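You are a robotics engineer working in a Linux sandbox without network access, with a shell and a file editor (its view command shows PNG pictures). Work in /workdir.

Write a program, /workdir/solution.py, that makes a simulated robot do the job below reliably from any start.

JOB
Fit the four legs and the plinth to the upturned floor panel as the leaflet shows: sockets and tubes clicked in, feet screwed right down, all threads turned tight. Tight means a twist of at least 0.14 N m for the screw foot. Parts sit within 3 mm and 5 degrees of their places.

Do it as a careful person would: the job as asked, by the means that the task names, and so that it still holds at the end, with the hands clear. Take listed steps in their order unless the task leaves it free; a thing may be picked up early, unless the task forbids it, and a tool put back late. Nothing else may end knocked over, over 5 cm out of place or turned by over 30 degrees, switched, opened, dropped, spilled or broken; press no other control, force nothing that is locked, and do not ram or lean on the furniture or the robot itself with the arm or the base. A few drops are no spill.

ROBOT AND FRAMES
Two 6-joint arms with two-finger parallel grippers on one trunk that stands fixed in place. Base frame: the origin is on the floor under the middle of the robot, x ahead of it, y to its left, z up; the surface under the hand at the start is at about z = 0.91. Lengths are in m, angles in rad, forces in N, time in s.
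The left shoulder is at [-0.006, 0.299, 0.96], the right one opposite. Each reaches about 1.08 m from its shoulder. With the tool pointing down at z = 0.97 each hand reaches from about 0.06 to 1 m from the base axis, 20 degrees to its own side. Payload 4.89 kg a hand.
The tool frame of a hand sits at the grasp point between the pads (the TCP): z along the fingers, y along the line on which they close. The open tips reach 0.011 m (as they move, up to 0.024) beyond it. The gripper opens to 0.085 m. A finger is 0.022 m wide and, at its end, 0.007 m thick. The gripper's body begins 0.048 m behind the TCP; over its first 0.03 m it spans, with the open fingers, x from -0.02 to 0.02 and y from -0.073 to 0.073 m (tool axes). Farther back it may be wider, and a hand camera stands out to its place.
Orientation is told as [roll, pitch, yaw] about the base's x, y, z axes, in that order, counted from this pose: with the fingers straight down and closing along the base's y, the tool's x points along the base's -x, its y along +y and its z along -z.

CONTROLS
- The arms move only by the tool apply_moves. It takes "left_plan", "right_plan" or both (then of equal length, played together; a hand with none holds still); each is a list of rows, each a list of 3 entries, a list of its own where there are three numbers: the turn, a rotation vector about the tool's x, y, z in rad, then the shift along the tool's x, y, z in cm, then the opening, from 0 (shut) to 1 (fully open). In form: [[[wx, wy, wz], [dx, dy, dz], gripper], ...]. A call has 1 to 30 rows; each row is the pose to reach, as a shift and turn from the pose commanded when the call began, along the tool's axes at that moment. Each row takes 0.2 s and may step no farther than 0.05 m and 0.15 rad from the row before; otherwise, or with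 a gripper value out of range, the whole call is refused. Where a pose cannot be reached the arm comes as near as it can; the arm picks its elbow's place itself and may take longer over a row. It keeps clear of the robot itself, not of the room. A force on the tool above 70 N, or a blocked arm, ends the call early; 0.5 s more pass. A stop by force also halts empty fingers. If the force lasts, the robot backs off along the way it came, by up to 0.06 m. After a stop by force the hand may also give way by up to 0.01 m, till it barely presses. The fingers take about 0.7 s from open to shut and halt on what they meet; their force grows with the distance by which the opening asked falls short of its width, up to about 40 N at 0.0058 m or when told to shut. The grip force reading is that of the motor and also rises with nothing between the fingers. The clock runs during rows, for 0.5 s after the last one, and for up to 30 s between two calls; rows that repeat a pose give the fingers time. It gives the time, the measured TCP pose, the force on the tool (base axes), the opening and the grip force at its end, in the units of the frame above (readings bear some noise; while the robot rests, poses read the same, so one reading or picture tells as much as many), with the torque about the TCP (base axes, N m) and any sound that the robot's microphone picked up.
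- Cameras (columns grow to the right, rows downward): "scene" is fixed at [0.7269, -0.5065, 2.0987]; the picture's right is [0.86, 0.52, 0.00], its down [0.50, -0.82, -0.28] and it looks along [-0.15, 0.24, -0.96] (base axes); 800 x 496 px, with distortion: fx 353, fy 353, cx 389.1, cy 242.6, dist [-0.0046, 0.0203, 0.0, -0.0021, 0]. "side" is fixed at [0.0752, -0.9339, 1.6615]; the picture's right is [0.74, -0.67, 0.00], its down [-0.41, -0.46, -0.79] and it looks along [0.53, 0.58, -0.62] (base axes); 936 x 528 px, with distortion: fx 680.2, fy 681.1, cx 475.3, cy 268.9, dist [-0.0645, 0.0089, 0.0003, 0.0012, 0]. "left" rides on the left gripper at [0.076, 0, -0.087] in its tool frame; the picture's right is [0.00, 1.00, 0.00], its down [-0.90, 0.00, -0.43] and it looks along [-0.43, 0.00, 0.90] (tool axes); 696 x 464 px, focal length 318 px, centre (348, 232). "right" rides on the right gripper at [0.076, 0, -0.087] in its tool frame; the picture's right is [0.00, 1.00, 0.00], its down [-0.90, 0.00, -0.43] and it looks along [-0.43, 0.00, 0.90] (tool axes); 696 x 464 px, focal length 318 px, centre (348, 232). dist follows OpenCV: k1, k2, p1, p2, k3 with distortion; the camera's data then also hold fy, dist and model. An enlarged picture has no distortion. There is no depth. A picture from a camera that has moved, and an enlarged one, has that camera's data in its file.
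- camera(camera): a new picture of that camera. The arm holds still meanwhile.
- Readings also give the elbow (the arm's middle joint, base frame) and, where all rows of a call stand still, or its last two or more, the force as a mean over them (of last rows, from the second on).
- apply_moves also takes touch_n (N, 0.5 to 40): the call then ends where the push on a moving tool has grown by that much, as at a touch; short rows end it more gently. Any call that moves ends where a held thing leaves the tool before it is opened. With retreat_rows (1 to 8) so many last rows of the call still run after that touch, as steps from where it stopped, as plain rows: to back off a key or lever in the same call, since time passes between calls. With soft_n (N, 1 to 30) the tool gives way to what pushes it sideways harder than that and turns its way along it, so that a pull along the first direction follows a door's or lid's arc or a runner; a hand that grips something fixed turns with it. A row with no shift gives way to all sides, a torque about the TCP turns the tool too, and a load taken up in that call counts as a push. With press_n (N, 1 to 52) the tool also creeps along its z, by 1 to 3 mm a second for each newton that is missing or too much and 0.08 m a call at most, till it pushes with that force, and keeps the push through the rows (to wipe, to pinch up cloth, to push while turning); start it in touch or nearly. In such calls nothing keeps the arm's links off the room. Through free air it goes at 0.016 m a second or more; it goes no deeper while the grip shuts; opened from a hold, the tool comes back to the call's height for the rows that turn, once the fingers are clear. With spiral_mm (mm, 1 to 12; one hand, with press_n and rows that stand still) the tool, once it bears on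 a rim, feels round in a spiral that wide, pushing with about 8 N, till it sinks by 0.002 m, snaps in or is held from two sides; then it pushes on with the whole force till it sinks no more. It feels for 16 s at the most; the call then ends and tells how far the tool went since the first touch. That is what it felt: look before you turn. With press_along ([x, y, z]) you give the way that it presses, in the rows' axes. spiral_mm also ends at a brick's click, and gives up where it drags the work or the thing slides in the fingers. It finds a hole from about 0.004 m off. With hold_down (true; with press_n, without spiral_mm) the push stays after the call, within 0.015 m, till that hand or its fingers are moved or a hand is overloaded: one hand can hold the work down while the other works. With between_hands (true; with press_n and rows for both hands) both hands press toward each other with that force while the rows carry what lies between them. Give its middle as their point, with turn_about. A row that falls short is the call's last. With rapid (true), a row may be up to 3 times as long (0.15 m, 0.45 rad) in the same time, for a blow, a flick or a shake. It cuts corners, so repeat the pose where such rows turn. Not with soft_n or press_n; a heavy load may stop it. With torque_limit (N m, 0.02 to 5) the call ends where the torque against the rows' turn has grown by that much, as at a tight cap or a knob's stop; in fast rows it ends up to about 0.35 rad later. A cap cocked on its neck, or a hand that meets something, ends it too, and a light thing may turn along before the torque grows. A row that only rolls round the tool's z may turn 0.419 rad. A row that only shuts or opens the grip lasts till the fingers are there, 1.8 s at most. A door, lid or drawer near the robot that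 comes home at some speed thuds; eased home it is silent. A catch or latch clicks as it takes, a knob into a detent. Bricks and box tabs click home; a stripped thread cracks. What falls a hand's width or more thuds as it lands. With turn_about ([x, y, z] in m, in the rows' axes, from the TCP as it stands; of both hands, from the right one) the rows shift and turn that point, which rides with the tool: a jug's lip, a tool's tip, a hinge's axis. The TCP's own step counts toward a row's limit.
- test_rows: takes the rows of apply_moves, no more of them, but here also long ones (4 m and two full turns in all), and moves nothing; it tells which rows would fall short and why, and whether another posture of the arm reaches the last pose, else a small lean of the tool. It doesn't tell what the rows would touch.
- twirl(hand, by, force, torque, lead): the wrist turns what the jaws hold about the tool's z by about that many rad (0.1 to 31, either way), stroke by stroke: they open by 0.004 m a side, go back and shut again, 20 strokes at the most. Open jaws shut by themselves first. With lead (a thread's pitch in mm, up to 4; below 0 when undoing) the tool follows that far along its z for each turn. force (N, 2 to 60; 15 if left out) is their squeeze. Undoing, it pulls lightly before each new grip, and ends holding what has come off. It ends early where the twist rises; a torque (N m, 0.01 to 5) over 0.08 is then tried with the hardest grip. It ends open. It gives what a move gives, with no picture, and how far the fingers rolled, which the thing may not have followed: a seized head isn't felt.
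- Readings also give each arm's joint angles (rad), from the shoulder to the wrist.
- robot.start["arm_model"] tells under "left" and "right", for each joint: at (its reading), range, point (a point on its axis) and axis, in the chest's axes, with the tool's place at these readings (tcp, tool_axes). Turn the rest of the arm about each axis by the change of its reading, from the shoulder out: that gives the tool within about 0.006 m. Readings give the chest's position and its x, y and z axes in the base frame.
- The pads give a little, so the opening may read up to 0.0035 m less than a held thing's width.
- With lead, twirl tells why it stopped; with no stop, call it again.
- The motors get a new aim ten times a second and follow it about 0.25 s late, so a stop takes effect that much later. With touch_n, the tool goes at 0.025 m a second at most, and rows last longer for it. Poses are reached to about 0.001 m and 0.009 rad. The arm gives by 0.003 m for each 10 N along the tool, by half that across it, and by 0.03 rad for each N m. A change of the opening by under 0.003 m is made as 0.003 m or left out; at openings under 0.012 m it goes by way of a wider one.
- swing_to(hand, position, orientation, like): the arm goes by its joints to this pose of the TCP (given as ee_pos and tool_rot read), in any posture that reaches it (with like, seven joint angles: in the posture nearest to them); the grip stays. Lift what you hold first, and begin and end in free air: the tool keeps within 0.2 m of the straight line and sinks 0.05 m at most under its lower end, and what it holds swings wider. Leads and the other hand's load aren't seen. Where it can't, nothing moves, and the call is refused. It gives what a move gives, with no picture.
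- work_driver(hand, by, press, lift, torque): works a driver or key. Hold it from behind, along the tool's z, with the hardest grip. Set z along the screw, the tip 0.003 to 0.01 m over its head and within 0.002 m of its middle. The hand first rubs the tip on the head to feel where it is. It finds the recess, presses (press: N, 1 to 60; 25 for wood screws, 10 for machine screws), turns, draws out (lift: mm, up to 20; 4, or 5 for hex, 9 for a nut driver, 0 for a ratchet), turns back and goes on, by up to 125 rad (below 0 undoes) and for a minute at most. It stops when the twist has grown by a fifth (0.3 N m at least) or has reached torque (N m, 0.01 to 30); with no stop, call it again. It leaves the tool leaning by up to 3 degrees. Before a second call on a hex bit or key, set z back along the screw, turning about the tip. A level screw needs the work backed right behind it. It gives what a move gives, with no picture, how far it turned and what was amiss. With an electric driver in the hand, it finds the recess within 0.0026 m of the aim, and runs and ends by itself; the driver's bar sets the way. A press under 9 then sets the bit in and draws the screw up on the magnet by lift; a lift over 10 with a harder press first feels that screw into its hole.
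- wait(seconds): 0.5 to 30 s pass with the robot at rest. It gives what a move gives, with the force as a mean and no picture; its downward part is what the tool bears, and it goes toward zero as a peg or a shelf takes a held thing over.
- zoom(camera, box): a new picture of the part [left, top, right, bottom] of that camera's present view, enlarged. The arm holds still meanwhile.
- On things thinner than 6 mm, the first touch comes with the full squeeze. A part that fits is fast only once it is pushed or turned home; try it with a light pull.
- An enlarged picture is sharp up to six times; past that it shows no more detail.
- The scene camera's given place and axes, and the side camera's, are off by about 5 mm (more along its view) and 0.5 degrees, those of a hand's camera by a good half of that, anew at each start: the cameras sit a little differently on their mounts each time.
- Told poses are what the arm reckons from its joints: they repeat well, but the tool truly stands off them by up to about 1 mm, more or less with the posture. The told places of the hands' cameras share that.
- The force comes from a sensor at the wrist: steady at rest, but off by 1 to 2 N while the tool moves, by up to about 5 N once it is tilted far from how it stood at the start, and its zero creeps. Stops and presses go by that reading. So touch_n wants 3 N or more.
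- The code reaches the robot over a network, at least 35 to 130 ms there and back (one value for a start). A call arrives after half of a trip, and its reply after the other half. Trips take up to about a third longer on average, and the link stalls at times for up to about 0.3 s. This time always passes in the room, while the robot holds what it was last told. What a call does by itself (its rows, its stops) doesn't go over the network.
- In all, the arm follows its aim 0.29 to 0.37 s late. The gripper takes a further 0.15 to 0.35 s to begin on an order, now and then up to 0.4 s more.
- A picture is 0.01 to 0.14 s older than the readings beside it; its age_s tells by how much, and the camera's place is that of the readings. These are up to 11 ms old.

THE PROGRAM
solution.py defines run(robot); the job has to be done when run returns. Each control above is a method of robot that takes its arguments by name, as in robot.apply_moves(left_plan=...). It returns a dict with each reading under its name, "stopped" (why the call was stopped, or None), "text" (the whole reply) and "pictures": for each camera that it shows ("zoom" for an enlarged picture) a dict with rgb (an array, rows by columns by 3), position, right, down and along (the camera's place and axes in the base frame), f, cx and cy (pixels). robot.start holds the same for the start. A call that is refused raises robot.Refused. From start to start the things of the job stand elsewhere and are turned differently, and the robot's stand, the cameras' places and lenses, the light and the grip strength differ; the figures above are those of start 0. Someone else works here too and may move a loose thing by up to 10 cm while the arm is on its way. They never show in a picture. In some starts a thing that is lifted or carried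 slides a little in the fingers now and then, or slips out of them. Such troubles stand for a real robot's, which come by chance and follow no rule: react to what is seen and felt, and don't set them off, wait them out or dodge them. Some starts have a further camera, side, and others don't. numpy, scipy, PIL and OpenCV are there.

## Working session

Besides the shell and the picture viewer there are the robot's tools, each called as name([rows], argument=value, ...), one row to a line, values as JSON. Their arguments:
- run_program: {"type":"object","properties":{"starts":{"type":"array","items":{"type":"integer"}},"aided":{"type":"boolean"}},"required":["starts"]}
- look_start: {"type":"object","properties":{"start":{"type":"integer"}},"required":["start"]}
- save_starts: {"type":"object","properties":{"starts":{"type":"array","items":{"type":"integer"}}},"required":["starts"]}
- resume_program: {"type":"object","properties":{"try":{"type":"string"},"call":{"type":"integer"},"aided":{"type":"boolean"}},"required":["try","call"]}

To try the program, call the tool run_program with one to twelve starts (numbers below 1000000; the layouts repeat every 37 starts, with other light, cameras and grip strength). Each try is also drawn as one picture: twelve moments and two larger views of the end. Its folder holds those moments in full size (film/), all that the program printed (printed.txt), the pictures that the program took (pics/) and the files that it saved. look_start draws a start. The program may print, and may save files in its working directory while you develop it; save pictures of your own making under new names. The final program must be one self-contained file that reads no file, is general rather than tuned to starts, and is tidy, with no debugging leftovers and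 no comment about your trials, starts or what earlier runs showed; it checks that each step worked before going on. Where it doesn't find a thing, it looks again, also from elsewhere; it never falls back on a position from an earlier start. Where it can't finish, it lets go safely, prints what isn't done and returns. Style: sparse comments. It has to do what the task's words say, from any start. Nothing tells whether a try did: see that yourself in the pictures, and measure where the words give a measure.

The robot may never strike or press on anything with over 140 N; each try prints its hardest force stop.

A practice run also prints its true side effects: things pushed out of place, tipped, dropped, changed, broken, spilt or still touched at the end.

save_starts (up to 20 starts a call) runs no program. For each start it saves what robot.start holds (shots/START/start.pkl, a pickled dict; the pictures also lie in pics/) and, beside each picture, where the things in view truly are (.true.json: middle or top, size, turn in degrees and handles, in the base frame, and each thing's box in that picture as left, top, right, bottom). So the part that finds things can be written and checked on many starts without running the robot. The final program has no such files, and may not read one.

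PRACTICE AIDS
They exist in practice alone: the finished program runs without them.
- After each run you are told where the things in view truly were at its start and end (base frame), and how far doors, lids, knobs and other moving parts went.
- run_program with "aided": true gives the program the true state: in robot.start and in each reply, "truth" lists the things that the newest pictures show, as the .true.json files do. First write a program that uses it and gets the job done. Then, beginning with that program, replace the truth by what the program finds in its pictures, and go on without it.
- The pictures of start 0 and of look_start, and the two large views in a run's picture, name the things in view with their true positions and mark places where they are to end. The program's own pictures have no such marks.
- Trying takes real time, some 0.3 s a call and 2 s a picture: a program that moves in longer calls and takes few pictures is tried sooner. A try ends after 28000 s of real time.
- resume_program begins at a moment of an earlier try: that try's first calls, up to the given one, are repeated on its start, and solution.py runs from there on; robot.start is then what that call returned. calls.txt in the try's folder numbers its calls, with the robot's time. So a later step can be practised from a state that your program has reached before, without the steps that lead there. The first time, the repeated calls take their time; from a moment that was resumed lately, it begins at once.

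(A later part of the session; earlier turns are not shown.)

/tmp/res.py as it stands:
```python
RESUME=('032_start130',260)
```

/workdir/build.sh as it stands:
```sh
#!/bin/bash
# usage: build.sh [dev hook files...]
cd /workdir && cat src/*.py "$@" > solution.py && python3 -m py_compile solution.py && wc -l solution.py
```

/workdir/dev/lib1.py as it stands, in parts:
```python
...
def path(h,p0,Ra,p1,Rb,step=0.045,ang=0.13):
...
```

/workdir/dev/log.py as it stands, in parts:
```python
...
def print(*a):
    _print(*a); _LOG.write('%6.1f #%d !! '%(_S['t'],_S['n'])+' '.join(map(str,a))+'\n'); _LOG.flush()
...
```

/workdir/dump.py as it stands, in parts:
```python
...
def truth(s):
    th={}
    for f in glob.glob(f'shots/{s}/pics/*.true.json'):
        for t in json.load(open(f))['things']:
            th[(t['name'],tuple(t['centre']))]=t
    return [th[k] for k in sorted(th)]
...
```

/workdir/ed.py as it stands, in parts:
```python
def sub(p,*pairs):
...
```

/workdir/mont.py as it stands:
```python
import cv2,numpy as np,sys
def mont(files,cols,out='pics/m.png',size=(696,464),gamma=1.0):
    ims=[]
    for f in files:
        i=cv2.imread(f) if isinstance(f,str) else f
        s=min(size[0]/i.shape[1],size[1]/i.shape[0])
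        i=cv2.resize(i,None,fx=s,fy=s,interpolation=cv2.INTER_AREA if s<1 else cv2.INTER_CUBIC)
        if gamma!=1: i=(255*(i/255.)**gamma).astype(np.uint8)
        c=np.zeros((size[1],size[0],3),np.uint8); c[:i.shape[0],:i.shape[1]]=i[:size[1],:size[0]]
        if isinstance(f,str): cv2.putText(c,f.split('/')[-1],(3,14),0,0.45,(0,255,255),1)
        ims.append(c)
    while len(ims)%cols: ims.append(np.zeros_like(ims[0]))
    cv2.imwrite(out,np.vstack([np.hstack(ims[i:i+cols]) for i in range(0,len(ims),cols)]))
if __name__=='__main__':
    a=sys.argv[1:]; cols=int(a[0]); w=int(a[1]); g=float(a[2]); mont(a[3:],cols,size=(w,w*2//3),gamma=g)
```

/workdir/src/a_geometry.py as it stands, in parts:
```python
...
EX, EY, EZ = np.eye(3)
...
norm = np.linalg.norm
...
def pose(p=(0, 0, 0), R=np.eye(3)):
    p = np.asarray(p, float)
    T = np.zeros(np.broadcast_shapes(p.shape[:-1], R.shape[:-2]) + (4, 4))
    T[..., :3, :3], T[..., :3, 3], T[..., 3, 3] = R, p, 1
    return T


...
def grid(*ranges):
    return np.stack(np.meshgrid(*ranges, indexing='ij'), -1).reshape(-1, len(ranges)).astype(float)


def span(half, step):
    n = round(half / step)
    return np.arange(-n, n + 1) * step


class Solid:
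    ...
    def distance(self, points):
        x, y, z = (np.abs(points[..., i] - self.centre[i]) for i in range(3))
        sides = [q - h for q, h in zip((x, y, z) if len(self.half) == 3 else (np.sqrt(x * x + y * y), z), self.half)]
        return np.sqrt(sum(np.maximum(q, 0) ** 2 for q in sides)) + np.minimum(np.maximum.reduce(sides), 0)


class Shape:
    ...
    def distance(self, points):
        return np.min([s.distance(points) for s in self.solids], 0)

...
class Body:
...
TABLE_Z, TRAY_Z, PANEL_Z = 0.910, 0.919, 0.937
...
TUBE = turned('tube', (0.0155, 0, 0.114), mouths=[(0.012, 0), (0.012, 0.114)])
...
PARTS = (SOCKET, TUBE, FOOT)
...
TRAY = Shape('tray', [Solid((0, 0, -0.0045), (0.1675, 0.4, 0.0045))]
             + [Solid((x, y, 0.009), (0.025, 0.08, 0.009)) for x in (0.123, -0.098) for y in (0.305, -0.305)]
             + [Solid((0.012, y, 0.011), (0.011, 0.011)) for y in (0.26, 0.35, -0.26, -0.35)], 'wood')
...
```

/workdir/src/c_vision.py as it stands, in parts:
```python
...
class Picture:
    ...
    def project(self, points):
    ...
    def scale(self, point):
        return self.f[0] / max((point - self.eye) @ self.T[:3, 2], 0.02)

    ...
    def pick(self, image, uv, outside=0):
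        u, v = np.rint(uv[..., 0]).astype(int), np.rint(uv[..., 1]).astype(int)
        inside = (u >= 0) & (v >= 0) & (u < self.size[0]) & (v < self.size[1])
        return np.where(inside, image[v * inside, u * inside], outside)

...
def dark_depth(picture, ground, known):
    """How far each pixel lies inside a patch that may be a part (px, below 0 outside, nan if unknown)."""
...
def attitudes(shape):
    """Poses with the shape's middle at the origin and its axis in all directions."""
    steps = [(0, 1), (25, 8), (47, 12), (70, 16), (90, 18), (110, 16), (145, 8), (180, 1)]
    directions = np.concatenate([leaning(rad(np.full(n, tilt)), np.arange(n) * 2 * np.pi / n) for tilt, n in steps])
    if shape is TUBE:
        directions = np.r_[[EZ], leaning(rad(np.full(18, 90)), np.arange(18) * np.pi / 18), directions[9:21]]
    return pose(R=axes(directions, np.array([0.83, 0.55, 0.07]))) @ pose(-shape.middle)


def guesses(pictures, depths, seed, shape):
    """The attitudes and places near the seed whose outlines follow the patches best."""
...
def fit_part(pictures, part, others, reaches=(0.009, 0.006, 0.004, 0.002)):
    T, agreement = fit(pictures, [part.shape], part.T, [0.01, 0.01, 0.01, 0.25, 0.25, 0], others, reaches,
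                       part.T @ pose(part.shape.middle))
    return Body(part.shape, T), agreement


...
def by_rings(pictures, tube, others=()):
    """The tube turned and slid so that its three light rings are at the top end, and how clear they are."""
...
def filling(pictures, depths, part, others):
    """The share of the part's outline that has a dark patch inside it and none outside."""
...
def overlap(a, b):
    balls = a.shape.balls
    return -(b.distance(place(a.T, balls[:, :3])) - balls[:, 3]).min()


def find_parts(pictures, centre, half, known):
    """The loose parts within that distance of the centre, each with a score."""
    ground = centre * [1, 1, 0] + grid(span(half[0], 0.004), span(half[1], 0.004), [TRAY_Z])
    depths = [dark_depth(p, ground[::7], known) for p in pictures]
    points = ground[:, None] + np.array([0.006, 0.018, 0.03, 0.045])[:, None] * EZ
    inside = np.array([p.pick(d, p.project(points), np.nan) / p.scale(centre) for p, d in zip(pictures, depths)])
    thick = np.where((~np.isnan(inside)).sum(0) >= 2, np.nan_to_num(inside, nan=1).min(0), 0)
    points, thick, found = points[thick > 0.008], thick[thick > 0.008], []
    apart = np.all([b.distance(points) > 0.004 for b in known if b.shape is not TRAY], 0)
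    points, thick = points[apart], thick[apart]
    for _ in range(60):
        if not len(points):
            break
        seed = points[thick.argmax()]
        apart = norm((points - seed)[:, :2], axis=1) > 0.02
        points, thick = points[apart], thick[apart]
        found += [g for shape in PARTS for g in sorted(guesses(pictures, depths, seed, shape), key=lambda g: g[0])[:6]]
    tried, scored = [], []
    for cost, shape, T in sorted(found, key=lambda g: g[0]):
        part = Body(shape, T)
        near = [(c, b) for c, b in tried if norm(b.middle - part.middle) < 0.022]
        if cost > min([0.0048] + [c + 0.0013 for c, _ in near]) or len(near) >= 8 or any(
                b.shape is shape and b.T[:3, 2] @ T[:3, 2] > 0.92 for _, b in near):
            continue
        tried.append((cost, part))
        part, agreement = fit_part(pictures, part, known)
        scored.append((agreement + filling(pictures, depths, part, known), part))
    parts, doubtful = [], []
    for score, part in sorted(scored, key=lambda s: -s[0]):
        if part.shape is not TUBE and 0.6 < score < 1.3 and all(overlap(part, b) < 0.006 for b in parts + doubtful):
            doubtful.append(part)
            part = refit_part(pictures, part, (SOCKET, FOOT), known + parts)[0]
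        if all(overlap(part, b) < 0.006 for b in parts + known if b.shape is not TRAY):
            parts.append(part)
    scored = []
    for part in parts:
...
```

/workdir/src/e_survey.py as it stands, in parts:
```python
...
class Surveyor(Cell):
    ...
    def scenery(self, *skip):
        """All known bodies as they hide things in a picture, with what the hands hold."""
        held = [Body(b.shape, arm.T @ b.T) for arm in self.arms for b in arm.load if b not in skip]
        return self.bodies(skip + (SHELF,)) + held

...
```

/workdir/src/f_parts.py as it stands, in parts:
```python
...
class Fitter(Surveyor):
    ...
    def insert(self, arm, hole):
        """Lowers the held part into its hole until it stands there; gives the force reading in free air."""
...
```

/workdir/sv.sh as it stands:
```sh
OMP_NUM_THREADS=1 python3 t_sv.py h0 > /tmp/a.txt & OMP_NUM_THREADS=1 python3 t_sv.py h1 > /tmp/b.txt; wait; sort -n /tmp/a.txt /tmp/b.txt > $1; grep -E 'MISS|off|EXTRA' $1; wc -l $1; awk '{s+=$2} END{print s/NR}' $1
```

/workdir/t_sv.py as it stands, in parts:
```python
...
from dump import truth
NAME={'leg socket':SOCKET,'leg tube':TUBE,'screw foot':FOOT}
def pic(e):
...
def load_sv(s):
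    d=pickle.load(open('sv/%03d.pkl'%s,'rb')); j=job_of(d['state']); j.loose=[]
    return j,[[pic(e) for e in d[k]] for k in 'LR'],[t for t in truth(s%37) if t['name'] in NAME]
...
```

```bash
cd /workdir && cat /tmp/sv0.txt | cut -c1-220 | tail -70; cat dev/log.py; cat res.sh
```

```text
0 27s min1.5
3 24s min1.4
8 26s min0.9
11 32s min1.6 off socket[0.637, -0.42, 0.94] t0>socket e9 t156 s1.5 off foot[0.916, -0.313, 0.945] t0>foot e10 t29 s1.6
23 47s min1.4
28 20s min1.4
30 15s min1.5
38 31s min0.9
39 27s min1.4
40 19s min1.4
43 15s min1.6 MISS tube[0.62, 0.26, 0.976] t0
44 37s min1.5
46 37s min1.2
47 21s min1.2
48 18s min1.5 off socket[0.637, -0.42, 0.94] t0>socket e6 t153 s1.4 off foot[0.916, -0.313, 0.945] t0>foot e3 t8 s1.6
49 28s min0.9
60 54s min1.2
62 14s min1.5 off foot[0.797, 0.343, 0.945] t0>foot e7 t23 s1.7
64 39s min1.1 MISS tube[0.658, -0.315, 0.976] t0 MISS tube[0.685, 0.495, 0.926] t90
65 29s min1.4
66 16s min1.6 MISS tube[0.601, -0.276, 0.976] t0
69 31s min1.4
77 23s min1.5
80 14s min1.4
82 28s min0.9
84 32s min1.3
85 29s min1.5 off socket[0.637, -0.42, 0.94] t0>socket e4 t157 s1.5
87 26s min1.3
88 24s min1.5
97 29s min1.4
99 19s min1.1
102 39s min1.3
103 23s min1.2
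106 25s min1.4
115 14s min1.5
116 28s min1.5
121 25s min1.2 MISS foot[0.88, 0.365, 0.929] t71
122 28s min1.5 off foot[0.916, -0.313, 0.945] t0>foot e3 t8 s1.6
126 28s min1.6
127 21s min1.5
128 13s min1.3 MISS tube[0.784, -0.299, 0.976] t0
129 43s min1.5 MISS foot[0.774, -0.376, 0.929] t71
130 33s min1.4
131 26s min1.4
132 24s min1.4 off socket[0.592, -0.391, 0.947] t0>socket e3 t149 s1.5 MISS tube[0.757, -0.395, 0.976] t0
133 15s min1.3
135 19s min0.9
139 33s min1.5
140 16s min1.6 MISS tube[0.601, -0.276, 0.976] t0
148 25s min1.1
150 31s min1.1 MISS tube[0.812, 0.195, 0.976] t0
175 27s min1.1 MISS tube[0.658, -0.315, 0.976] t0
179 15s min1.4 MISS tube[0.686, 0.356, 0.976] t0 MISS foot[0.824, -0.304, 0.929] t71
183 22s min1.5 MISS tube[0.701, -0.36, 0.976] t0

import pickle as _pk, time as _tm, traceback as _tb
_S=dict(truth=[],t=0,n=0,pic=0,job=None,pics=[])
_LOG=open('log.txt','w')
_print=print
def print(*a):
    _print(*a); _LOG.write('%6.1f #%d !! '%(_S['t'],_S['n'])+' '.join(map(str,a))+'\n'); _LOG.flush()
def log(tag,*vals,body=None,plinth=None,**kw):
    out=[tag]+[(str(np.round(v,2 if np.abs(v).max()<3 else 1).tolist()) if not isinstance(v,str) else v) for v in vals]+[f'{k}={v}' for k,v in kw.items() if v]
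    if body is not None:
        c=[t for t in _S['truth'] if body.shape.name in t['name']]
        if c:
            t=min(c,key=lambda t:norm(t['centre']-body.middle))
            out.append('ERR %s tilt %.1f/%s'%((1e3*(body.middle-t['centre'])).round(1).tolist(),np.degrees(np.arccos(body.T[2,2].clip(-1,1))),t['tilt']))
    if plinth is not None:
        c=[t for t in _S['truth'] if t['name']=='plinth board']
        if c: out.append('ERR %s yaw %.1f/%s tilt %s'%((1e3*(place(plinth,np.array([[.0285,0,.0725]]))[0]-c[0]['centre'])).round(1).tolist(),np.degrees(np.arctan2(plinth[1,0],plinth[0,0]))-90,c[0]['yaw'],c[0]['tilt']))
    j=_S['job']
    if tag in('target','panel') and j:
        c=[t for t in _S['truth'] if t['name']=='unit floor panel']
        if c: out.append('PERR %s'%(1e3*(j.panel[:2,3]-c[0]['centre'][:2])).round(1).tolist())
    _LOG.write('%6.1f #%d p%d '%(_S['t'],_S['n'],_S['pic'])+' '.join(out)+'\n'); _LOG.flush()
class _Rb:
    def __init__(s,r): s.r=r; s.start=r.start; s.Refused=r.Refused
    def __getattr__(s,k):
        f=getattr(s.r,k)
        def g(**a):
            j=_S['job']
            if j: _pk.dump(_state(j),_S['sf']); _S['sf'].flush()
            r=f(**a); _S['n']+=1; _S['t']=r.get('t',_S['t'])
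            if r.get('truth'): t=r['truth']; _S['truth']=t['things'] if isinstance(t,dict) else t
            if k=='camera':
                _S['pic']+=1; d=dict(r['pictures'][a['camera']]); d['rgb']=cv2.imencode('.png',d['rgb'])[1] if _KEEP else None
                _pk.dump(dict(n=_S['n'],pic=_S['pic'],cam=a['camera'],data=d,truth=_S['truth'],state=_state(j)),_S['pf']); _S['pf'].flush()
            if r.get('stopped') and k=='apply_moves' and not any(o in a for o in('touch_n','torque_limit','press_n')): log('STOP',r['stopped'])
            for x in r['text'].splitlines():
                if x.startswith(('heard','row')) or 'short' in x: log('TEXT',x[:200])
            return r
        return g
_KEEP=True
_SH={s.name:s for s in PARTS+(TRAY,LEAFLET,STAND,SHELF.shape,UNSEEN.shape)}
def _bodies(bs): return [(b.shape.name,b.T,b.score) for b in bs if b.shape.name in _SH]
def _state(j):
    return dict(n=_S['n'],panel=j.panel,plinth=j.plinth,plinth_fitted=j.plinth_fitted,furniture=_bodies(j.furniture.values()),loose=_bodies(j.loose),
        fitted={s.name:set(h) for s,h in j.fitted.items()},secured={(s.name,h) for s,h in j.secured},
        arms=[dict(name=a.name,lens=a.lens,opening=a.opening,width=a.width,gap=a.gap,T=a.T,load=_bodies(a.load)) for a in j.arms])
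def _mk(l):
    out=[]
    for n,T,sc in l: b=Body(_SH[n],T); b.score=sc; out.append(b)
    return out
def _restore(j,d):
    j.panel,j.plinth,j.plinth_fitted=d['panel'],d['plinth'],d['plinth_fitted']; j.furniture={b.shape:b for b in [SHELF]+_mk(d['furniture'][1:])}; j.loose=_mk(d['loose'])
    j.fitted={_SH[n]:h for n,h in d['fitted'].items()}; j.secured={(_SH[n],h) for n,h in d['secured']}
    for a,e in zip(j.arms,d['arms']): a.lens,a.opening,a.width,a.load=e['lens'],e['opening'],e['width'],_mk(e['load'])
_init=Job.__init__
def _init2(j,robot):
    _init(j,robot); _S['job']=j
    if 'RESUME' in globals():
        f=open('/workdir/runs/%s/states.pkl'%RESUME[0],'rb')
        while True:
            d=_pk.load(f)
            if d['n']>=RESUME[1]: break
        _restore(j,d); _S['n']=RESUME[1]; j.take_stock=lambda:None; j.fixed_cameras=['scene']
Job.__init__=_init2
_run=run
def run(robot):
    _S['sf']=open('states.pkl','wb'); _S['pf']=open('pics.pkl','wb')
    try: _run(_Rb(robot))
    except Mishap as m: print('GAVE UP',m)
    except Exception: print(_tb.format_exc()[-500:])
    print('end t=%.0f calls %d pics %d cpu %.0f'%(_S['t'],_S['n'],_S['pic'],_tm.process_time()))
#!/bin/bash
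# res.sh run call [extra hook files]
echo "RESUME=('$1',$2)" > /tmp/res.py; shift; shift
cat src/*.py /tmp/res.py dev/log.py "$@" > solution.py
```

```bash
cd /workdir && cat > t_st.py <<'E'
from t_sv import *
rows=[]
for s in map(int,sys.argv[1:]):
    j,sides,tr=load_sv(s)
    for t in tr:
        if t['name']=='leg tube' and t['tilt']<5:
            c=np.array(t['centre']); ps=sides[int(c[1]<0)]; centre=j.panel[:3,3]+.38*np.sign(c[1])*EY
            ground=centre*[1,1,0]+grid(span(.28,.004),span(.21,.004),[TRAY_Z]); row=[]
            for p in ps:
                d=dark_depth(p,ground[::7],j.scenery()); u,v=p.project(c).astype(int)
                im=p.rgb.astype(np.uint8); m=np.dstack([np.where(np.isnan(d),128,(d>0)*255)]*3).astype(np.uint8)
                for x in (im,m):
                    x=cv2.copyMakeBorder(x,200,200,200,200,0); row.append(cv2.resize(x[v+130:v+270,u+130:u+270],(190,190)))
            rows.append(np.hstack(row+[np.zeros((190,190,3),np.uint8)]*(8-len(row))))
cv2.imwrite('pics/m.png',np.vstack(rows)[...,::-1])
E
python3 t_st.py 43 64 66 128 179 183; cat dump.py | head -30; python3 - <<'E'
import sys; sys.path.insert(0,'/workdir')
import os; os.chdir('/workdir')
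from dump import truth
for s in range(37):
    l=[(t['name'].split()[1],t['tilt'],t['centre'][2]) for t in truth(s) if t['name']=='leg tube' and t['tilt']<85]
    if l: print(s,l)
E
```

```text
import json,glob,sys,pickle
import numpy as np
def truth(s):
    th={}
    for f in glob.glob(f'shots/{s}/pics/*.true.json'):
        for t in json.load(open(f))['things']:
            th[(t['name'],tuple(t['centre']))]=t
    return [th[k] for k in sorted(th)]
if __name__=='__main__':
  for s in range(37):
    th=truth(s)
    d=pickle.load(open(f'shots/{s}/start.pkl','rb'))
    g=lambda n:[(t['centre'],t['yaw'],t['tilt']) for t in th if t['name']==n]
    print(s,len(th),'side' in d['pictures'],'board',g('leg parts board'),'pan',g('unit floor panel'),'pl',g('plinth board'),'S',[t['tilt'] for t in th if t['name']=='leg socket'],'T',[t['tilt'] for t in th if t['name']=='leg tube'],'F',[t['tilt'] for t in th if t['name']=='screw foot'], set((t['name'],tuple(t['size'])) for t in th if tuple(t['size']) not in {(0.8, 0.335, 0.031),(0.058, 0.058, 0.043),(0.031, 0.031, 0.114),(0.4, 0.083, 0.145),(0.049, 0.049, 0.051),(0.364, 0.301, 0.018)}))
2 [('tube', 0, 0.976)]
4 [('tube', 0, 0.976)]
6 [('tube', 0, 0.976)]
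7 [('tube', 0, 0.976)]
9 [('tube', 0, 0.976), ('tube', 81, 0.934)]
14 [('tube', 0, 0.976)]
16 [('tube', 84, 0.932)]
17 [('tube', 0, 0.976), ('tube', 0, 0.976)]
21 [('tube', 81, 0.934), ('tube', 0, 0.976)]
22 [('tube', 0, 0.976)]
23 [('tube', 84, 0.932)]
25 [('tube', 0, 0.976), ('tube', 82, 0.934)]
27 [('tube', 0, 0.976)]
29 [('tube', 0, 0.976), ('tube', 82, 0.933)]
31 [('tube', 0, 0.976)]
33 [('tube', 0, 0.976)]
34 [('tube', 0, 0.976)]
35 [('tube', 82, 0.933), ('tube', 0, 0.976)]
```

View /workdir/pics/m.png

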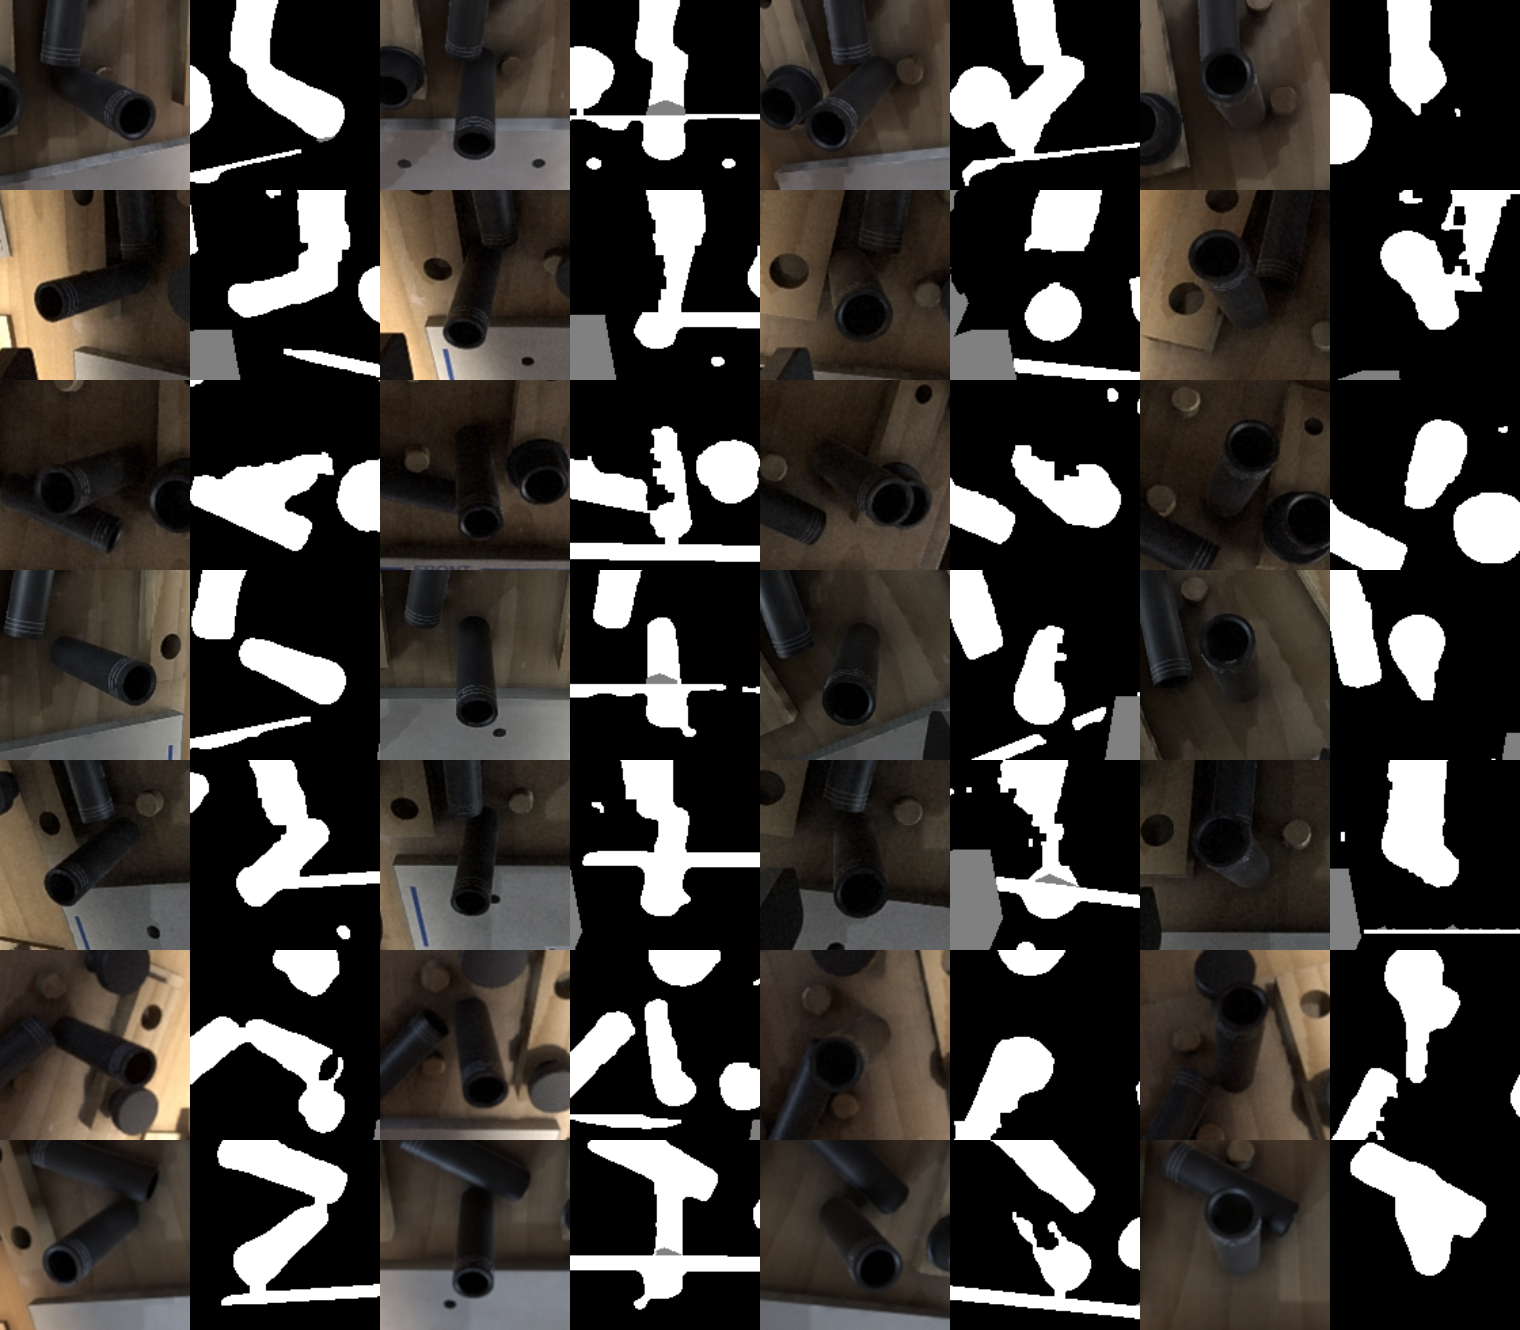

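```bash
cd /workdir && cat > t_st2.py <<'E'
from t_sv import *
import warnings; warnings.simplefilter('ignore')
S=list(map(int,sys.argv[1:]))
for s in S:
    j,sides,tr=load_sv(s)
    for a,ps in zip(j.arms,sides):
        centre=j.panel[:3,3]+.38*a.side*EY; known=j.scenery()
        ground=centre*[1,1,0]+grid(span(.28,.004),span(.21,.004),[TRAY_Z])
        depths=[dark_depth(p,ground[::7],known) for p in ps]
        pts=ground[:,None]+np.array([.07,.09,.11,.11])[:,None]*EZ
        ins=np.array([p.pick(d,p.project(pts),np.nan)/p.scale(centre+.09*EZ) for p,d in zip(ps,depths)])
        sc=np.nan_to_num(ins.clip(-.006,.011),nan=0.003).mean((0,2)); out=[]
        for _ in range(3):
            i=sc.argmax(); v=sc[i]; sc[norm(ground-ground[i],axis=1)<.025]=-1
            if v<.003: break
            b,ag=fit_part(ps,Body(TUBE,pose(ground[i])),known); fl=filling(ps,depths,b,known)
            t=min((t for t in tr if t['name']=='leg tube'),key=lambda t:norm(b.middle-t['centre'])); e=1e3*norm(b.middle-t['centre'])
            out.append(f"[{1e3*v:.1f} ag{ag:.2f} fl{fl:.2f} r{by_rings(ps,b,known)[1]:.2f} "+(f"TRUE e{e:.0f} t{np.degrees(np.arccos(b.T[2,2])):.0f}]" if e<15 and t['tilt']<5 else ']'))
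        n=sum(t['name']=='leg tube' and t['tilt']<5 and t['centre'][1]*a.side>0 for t in tr)
        print(s,a.name,n,*out,flush=True)
E
(OMP_NUM_THREADS=1 python3 t_st2.py 43 64 66 128 132 140 0 3 44 46 > /tmp/a.txt & OMP_NUM_THREADS=1 python3 t_st2.py 150 175 179 183 39 62 80 88 121 60 > /tmp/b.txt; wait); cat /tmp/a.txt /tmp/b.txt
```

```text
43 left 1 [10.1 ag0.81 fl0.59 r0.18 TRUE e1 t0] [5.9 ag0.24 fl-0.14 r0.00 ] [5.7 ag0.53 fl0.36 r0.00 ]
43 right 0 [6.1 ag0.20 fl-0.17 r0.00 ] [4.5 ag0.27 fl0.03 r0.01 ] [4.1 ag0.36 fl0.11 r0.00 ]
64 left 0 [4.9 ag0.21 fl0.03 r0.00 ] [3.9 ag0.14 fl-0.21 r0.00 ] [3.7 ag0.19 fl0.04 r0.00 ]
64 right 1 [9.2 ag0.77 fl0.44 r0.15 TRUE e2 t0] [4.4 ag0.24 fl-0.15 r0.01 ] [4.3 ag0.40 fl0.08 r0.01 ]
66 left 0 [6.7 ag0.12 fl-0.09 r0.00 ] [5.8 ag0.24 fl-0.30 r0.00 ] [4.1 ag0.07 fl-0.15 r0.00 ]
66 right 1 [8.8 ag0.71 fl0.38 r0.16 TRUE e2 t1] [5.6 ag0.17 fl-0.22 r0.00 ] [4.6 ag0.24 fl-0.14 r0.01 ]
128 left 1 [10.3 ag0.87 fl0.74 r0.15 TRUE e1 t0] [6.0 ag0.17 fl-0.26 r0.00 ] [6.0 ag0.20 fl-0.25 r0.01 ]
128 right 1 [10.1 ag0.72 fl0.63 r0.14 TRUE e2 t1] [4.7 ag0.20 fl-0.30 r0.00 ] [4.3 ag0.16 fl-0.39 r0.01 ]
132 left 0 [4.5 ag0.22 fl-0.04 r0.01 ] [4.4 ag0.27 fl-0.10 r0.00 ] [4.3 ag0.30 fl0.05 r0.00 ]
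132 right 1 [7.9 ag0.77 fl0.62 r0.19 TRUE e1 t1] [4.9 ag0.36 fl0.14 r0.00 ] [4.1 ag0.10 fl-0.25 r0.00 ]
140 left 0 [6.6 ag0.16 fl-0.06 r0.00 ] [5.8 ag0.24 fl-0.26 r0.00 ] [5.0 ag0.30 fl0.13 r0.00 ]
140 right 1 [7.6 ag0.78 fl0.32 r0.21 TRUE e2 t0] [5.7 ag0.19 fl-0.27 r0.01 ] [5.0 ag0.29 fl0.14 r0.00 ]
0 left 0 [5.2 ag0.22 fl-0.02 r0.00 ] [4.1 ag0.08 fl-0.19 r0.00 ] [3.8 ag0.09 fl0.01 r0.00 ]
0 right 0 [5.8 ag0.19 fl-0.38 r0.03 ] [5.7 ag0.32 fl0.14 r0.02 ] [5.0 ag0.36 fl0.21 r0.00 ]
3 left 0 [8.1 ag0.27 fl0.07 r0.00 ] [5.1 ag0.20 fl0.11 r0.00 ] [4.9 ag0.16 fl-0.06 r0.00 ]
3 right 0 [5.2 ag0.20 fl-0.15 r0.00 ] [5.0 ag0.20 fl-0.30 r0.03 ] [4.3 ag0.17 fl-0.11 r0.00 ]
44 left 0 [6.9 ag0.49 fl0.26 r0.00 ] [5.3 ag0.17 fl-0.11 r0.00 ] [4.5 ag0.15 fl0.05 r0.00 ]
44 right 1 [10.2 ag0.76 fl0.56 r0.13 TRUE e2 t1] [5.0 ag0.22 fl-0.32 r0.01 ] [4.5 ag0.31 fl0.11 r0.01 ]
46 left 0 [7.7 ag0.18 fl0.04 r0.00 ] [7.1 ag0.23 fl-0.46 r0.00 ] [7.0 ag0.19 fl0.26 r0.00 ]
46 right 1 [10.5 ag0.67 fl0.84 r0.02 TRUE e2 t0] [4.6 ag0.32 fl-0.10 r0.00 ] [4.3 ag0.24 fl-0.49 r0.00 ]
150 left 1 [7.6 ag0.82 fl0.31 r0.17 TRUE e1 t0] [6.1 ag0.26 fl0.09 r0.03 ] [4.4 ag0.33 fl-0.09 r0.00 ]
150 right 0 [5.0 ag0.25 fl0.00 r0.01 ] [4.3 ag0.27 fl-0.00 r0.00 ] [4.3 ag0.14 fl-0.30 r0.00 ]
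175 left 0 [6.8 ag0.26 fl0.07 r0.00 ] [5.8 ag0.20 fl-0.25 r0.00 ] [5.0 ag0.28 fl0.07 r0.00 ]
175 right 1 [10.4 ag0.80 fl0.52 r0.15 TRUE e1 t1] [5.6 ag0.16 fl-0.34 r0.01 ] [5.5 ag0.29 fl-0.17 r0.00 ]
179 left 1 [7.9 ag0.73 fl0.23 r0.06 TRUE e1 t1] [3.9 ag0.27 fl-0.20 r0.00 ] [3.6 ag0.20 fl-0.14 r0.00 ]
179 right 0 [4.9 ag0.34 fl0.17 r0.00 ] [4.0 ag0.25 fl0.12 r0.00 ] [3.7 ag0.09 fl-0.10 r0.00 ]
183 left 0 [7.5 ag0.40 fl0.18 r0.00 ] [7.0 ag0.22 fl-0.29 r0.00 ] [4.9 ag0.22 fl0.06 r0.00 ]
183 right 1 [9.1 ag0.80 fl0.47 r0.08 TRUE e2 t0] [4.8 ag0.34 fl0.16 r0.00 ] [4.8 ag0.13 fl0.09 r0.00 ]
39 left 1 [9.3 ag0.79 fl0.59 r0.06 TRUE e1 t0] [6.3 ag0.23 fl0.15 r0.01 ] [6.1 ag0.35 fl0.25 r0.00 ]
39 right 0 [5.8 ag0.16 fl-0.34 r0.00 ] [4.8 ag0.28 fl-0.02 r0.00 ] [4.5 ag0.27 fl-0.09 r0.00 ]
62 left 0 [6.7 ag0.32 fl0.16 r0.00 ] [5.7 ag0.00 fl0.20 r0.00 ] [4.8 ag0.11 fl-0.14 r0.00 ]
62 right 1 [10.3 ag0.80 fl0.86 r0.13 TRUE e2 t0] [5.0 ag0.39 fl0.15 r0.00 ] [5.0 ag0.36 fl0.11 r0.00 ]
80 left 1 [9.7 ag0.79 fl0.59 r0.17 TRUE e1 t1] [5.1 ag0.44 fl0.21 r0.00 ] [4.6 ag0.23 fl-0.24 r0.00 ]
80 right 0 [5.9 ag0.23 fl-0.25 r0.00 ] [4.0 ag0.37 fl0.13 r0.00 ] [3.8 ag0.17 fl-0.16 r0.00 ]
88 left 1 [10.0 ag0.85 fl0.62 r0.19 TRUE e1 t0] [7.3 ag0.35 fl0.17 r0.00 ] [6.9 ag0.00 fl0.20 r0.00 ]
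88 right 0 [5.5 ag0.19 fl-0.24 r0.01 ] [5.0 ag0.20 fl-0.04 r0.01 ] [5.0 ag0.39 fl0.22 r0.00 ]
121 left 0 [5.0 ag0.35 fl0.21 r0.00 ] [4.7 ag0.14 fl0.02 r0.00 ] [4.4 ag0.20 fl-0.18 r0.01 ]
121 right 0 [4.7 ag0.28 fl-0.08 r0.00 ] [4.6 ag0.36 fl0.14 r0.00 ] [3.7 ag0.30 fl-0.25 r0.01 ]
60 left 0 [5.4 ag0.36 fl0.24 r0.00 ] [5.3 ag0.31 fl-0.10 r0.00 ] [3.7 ag0.24 fl-0.23 r0.00 ]
60 right 0 [5.3 ag0.22 fl-0.23 r0.00 ] [5.1 ag0.23 fl-0.38 r0.02 ] [5.1 ag0.24 fl-0.34 r0.01 ]
```

```bash
cd /workdir && cat ed.py && python3 - <<'E'
from ed import sub
sub('c_vision.py',
("directions[9:21]]","directions[9:37]]"),
('''def find_parts(pictures, centre, half, known):''','''def standing_tubes(pictures, depths, ground, known):
    """Fits of upright tubes. These mirror the wood low down, so they are sought by their upper halves."""
    points = ground[:, None] + np.array([0.07, 0.09, 0.11, 0.11])[:, None] * EZ
    inside = np.array([p.pick(d, p.project(points), np.nan) / p.scale(points.mean((0, 1))) for p, d in zip(pictures, depths)])
    thick, fits = np.nan_to_num(inside.clip(-0.006, 0.011), nan=0.003).mean((0, 2)), []
    while len(fits) < 5 and thick.max() > 0.006:
        foot = ground[thick.argmax()]
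        thick[norm(ground - foot, axis=1) < 0.025] = 0
        fits.append(fit_part(pictures, Body(TUBE, pose(foot)), known))
    return [(tube, agreement) for tube, agreement in fits if agreement > 0.6]


def find_parts(pictures, centre, half, known):'''),
('''    tried, scored = [], []
    for cost, shape, T in sorted(found''','''    tried, fits = [], standing_tubes(pictures, depths, ground, known)
    for cost, shape, T in sorted(found'''),
('''        part, agreement = fit_part(pictures, part, known)
        scored.append((agreement + filling(pictures, depths, part, known), part))
    parts, doubtful = [], []''','''        fits.append(fit_part(pictures, part, known))
    scored = [(agreement + filling(pictures, depths, part, known), part) for part, agreement in fits]
    parts, doubtful = [], []'''))
E
head -20 rv.py; cat > t_ms.py <<'E'
from t_sv import *
import rv
for s,c in ((121,[0.88, 0.365, 0.929]),(129,[0.774, -0.376, 0.929]),(179,[0.824, -0.304, 0.929]),(64,[0.685, 0.495, 0.926])):
    j,sides,tr=load_sv(s); c=np.array(c); ps=sides[int(c[1]<0)]; centre=j.panel[:3,3]+.38*np.sign(c[1])*EY; known=j.scenery()
    ground=centre*[1,1,0]+grid(span(.28,.004),span(.21,.004),[TRAY_Z]); depths=[dark_depth(p,ground[::7],known) for p in ps]
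    pts=ground[:,None]+np.array([0.006, 0.018, 0.03, 0.045])[:,None]*EZ
    ins=np.array([p.pick(d,p.project(pts),np.nan)/p.scale(centre) for p,d in zip(ps,depths)])
    thick=np.where((~np.isnan(ins)).sum(0)>=2,np.nan_to_num(ins,nan=1).min(0),0); m=norm(pts-c,axis=2)<.02
    print(s,'thick',thick[m].max(),[round(1e3*np.nanmax(x[m]),1) for x in ins],'known',sorted((round(1e3*b.distance(c[None])[0]),b.shape.name) for b in known)[:3])
    seed=pts[m][thick[m].argmax()]
    g=sorted([g for sh in PARTS for g in guesses(ps,depths,seed,sh)],key=lambda g:g[0])[:4]
    for cost,sh,T in g:
        b,ag=fit_part(ps,Body(sh,T),known); print('  ',sh.name,round(cost,4),round(ag,2),round(filling(ps,depths,b,known),2),(1e3*(b.middle-c)).round(),max((round(1e3*overlap(b,k)),k.shape.name) for k in known if k.shape is not TRAY))
E
./build.sh && python3 t_ms.py
```

```text
def sub(p,*pairs):
    p='/workdir/src/'+p; s=open(p).read()
    for a,b in pairs:
        if isinstance(a,tuple):
            i=s.index(a[0]); j=s.index(a[1],i) if a[1] else len(s); s=s[:i]+b+s[j:]
        else:
            assert a in s,a; s=s.replace(a,b)
    open(p,'w').write(s)
# view logged pictures with the model drawn in:  rv.py run pic pic ...   (state at the next call is drawn)
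from off import *
import sys
def stream(f):
    f=open(f,'rb'); out=[]
    while True:
        try: out.append(pickle.load(f))
        except EOFError: return out
ALL={s.name:s for s in PARTS+(TRAY,LEAFLET,STAND,SHELF.shape,UNSEEN.shape)}
def log(*a,**k): pass
class Rb:
    start={'pictures':{}}
for n,y in (('left',.56),('right',-.56)):
    Rb.start.update({n+'_tool_rot':[0,0,0],n+'_ee_pos':[.36,y,1.26],n+'_finger_gap':.085,n+'_wrist_force':[0,0,0],n+'_wrist_torque':[0,0,0]})
def mk(l):
    out=[]
    for n,T,sc in l: b=Body(ALL[n],T); b.score=sc; out.append(b)
    return out
def job_of(d):
    j=Job(Rb); j.panel,j.plinth,j.plinth_fitted=d['panel'],d['plinth'],d['plinth_fitted']; j.furniture={b.shape:b for b in [SHELF]+mk(d['furniture'][1:])}; j.loose=mk(d['loose'])
2147 solution.py
121 thick 0.009210910908401777 [np.float64(10.2), np.float64(10.6), np.float64(14.6), np.float64(12.9)] known [(23, 'tray'), (156, 'stand'), (157, 'board')]
   tube 0.0032 0.18 -0.11 [ 3.  1. 66.] (-138, 'board')
   tube 0.0034 0.26 -0.07 [13. 19. 38.] (-138, 'stand')
   tube 0.0038 0.29 -0.06 [22.  0. 29.] (-138, 'board')
   tube 0.0041 0.26 -0.05 [18. -9. 38.] (-119, 'board')
129 thick 0.01458565741526515 [np.float64(14.0), np.float64(16.4), np.float64(19.4), np.float64(21.2)] known [(29, 'tray'), (53, 'leaflet'), (164, 'panel')]
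   foot 0.0025 0.42 0.11 [13. -1.  1.] (-8, 'leaflet')
   socket 0.0025 0.29 0.07 [28.  0. 11.] (-13, 'leaflet')
   socket 0.0025 0.27 0.03 [27. -2. 11.] (-15, 'leaflet')
   tube 0.0025 0.34 0.1 [39.  0. 41.] (-2, 'leaflet')
179 thick 0.013707712955810991 [np.float64(14.7), np.float64(13.7), np.float64(8.4), np.float64(16.8)] known [(27, 'tray'), (54, 'leaflet'), (169, 'panel')]
   tube 0.0028 0.29 -0.11 [ 30. -20.  31.] (-4, 'leaflet')
   tube 0.0028 0.33 0.0 [35. 18. 40.] (-10, 'leaflet')
   socket 0.0029 0.3 0.01 [27. -2. 20.] (-21, 'leaflet')
   tube 0.0029 0.36 0.06 [37. -1. 31.] (3, 'leaflet')
64 thick 0.014841448600460707 [np.float64(18.7), np.float64(nan), np.float64(nan), np.float64(15.8)] known [(143, 'tray'), (360, 'panel'), (366, 'stand')]
   tube 0.0024 0.84 0.4 [-2.  3. -0.] (-315, 'stand')
   tube 0.0025 0.34 0.19 [ 4. 10. 49.] (-324, 'panel')
   foot 0.0026 0.32 0.2 [-15.  -1.  25.] (-336, 'panel')
   tube 0.0027 0.34 0.19 [-9.  7. 18.] (-312, 'panel')/workdir/t_ms.py:9: RuntimeWarning: All-NaN slice encountered
  print(s,'thick',thick[m].max(),[round(1e3*np.nanmax(x[m]),1) for x in ins],'known',sorted((round(1e3*b.distance(c[None])[0]),b.shape.name) for b in known)[:3])
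```

```bash
cd /workdir && head -12 off.py && cat t_pl.py | head -40; ls runs | tail -20; ls runs/036_start30 runs/036_start30/film; (nohup bash sv.sh /tmp/sv1.txt > /tmp/sv1.out 2>&1 &)
```

```text
# offline helpers: load src, collected data
import glob,pickle,time,numpy as np,cv2
def log(*a,**k): pass
for f in sorted(glob.glob('/workdir/src/*.py')): exec(compile(open(f).read(),f,'exec'),globals())
from mont import mont
class FA:
    def __init__(s,name,lens): s.name=name; s.lens=lens; s.gap=0.085
def load(path):
    d=pickle.load(open(path,'rb')); arms={n:FA(n,l) for n,l in d['lens'].items()}
    pics=[]; th={}
    for e in d['log']:
        a=arms.get(e['cam'])
from rv import *
from dump import truth
def tcell(s):
    T={t['name']:t for t in truth(s)}; j=Job(Rb); pa,pl=T['unit floor panel'],T['plinth board']
    y=(pa['yaw']+180)%180-90
    j.panel=pose([*pa['centre'][:2],PANEL_Z])@turn(EZ,rad(y if s!=29 else -90))
    j.plinth=pose([*pl['centre'][:2],pl['centre'][2]-.0725])@turn(EZ,rad(pl['yaw']+90))@along(EX,-.0285)
    if abs(rad(pl['yaw']+90))<1.5 and s in (3,6,7,8,10,25,28): j.plinth=j.plinth@along(EX,.0285)@turn(EZ,np.pi)@along(EX,-.0285)
    j.furniture[TRAY]=Body(TRAY,pose([*pa['centre'][:2],TRAY_Z])); j.furniture[STAND]=Body(STAND,j.plinth)
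    j.furniture[LEAFLET]=Body(LEAFLET,pose([pa['centre'][0]+.35,pa['centre'][1]-.5,TABLE_Z])@turn(EZ,-.2)@turn(EY,.42))
    j.loose=[Body(FOOT,pose(t['centre'])@pose(-FOOT.middle)) for n,t in T.items() if 'foot' in n]
    j.fitted[SOCKET]={0,1,2,3}; j.fitted[TUBE]={0,1,2,3}
    return j,pa,pl
if __name__=='__main__':
  import time
  for s in range(37):
    j,pa,pl=tcell(s); t=time.time(); g,c=j.plan_rings(j.plinth)
    f=lambda G:(round(np.degrees(np.arccos(-G[2,2]))),round(np.degrees(np.arctan2(G[1,2],G[0,2]))))
    print(s,pa['yaw'],pl['yaw'],j.plinth[:2,3].round(2),round(c,2),g and [f(G) for G in g.values()],round(time.time()-t,1))
033_start130
034_start148
034_start149
034_start150
034_start155
034_start157
034_start160
034_start174
034_start175
034_start179
034_start181
034_start182
034_start183
035_start30
036_start148
036_start150
036_start175
036_start179
036_start183
036_start30
runs/036_start30:
calls.txt
film
film.png
log.txt
pics
pics.pkl
printed.txt
solution.py
states.pkl

runs/036_start30/film:
00_0s.png
01_20s.png
02_45s.png
03_71s.png
04_119s.png
05_150s.png
06_197s.png
07_235s.png
08_298s.png
09_374s.png
10_443s.png
11_541s.png
```

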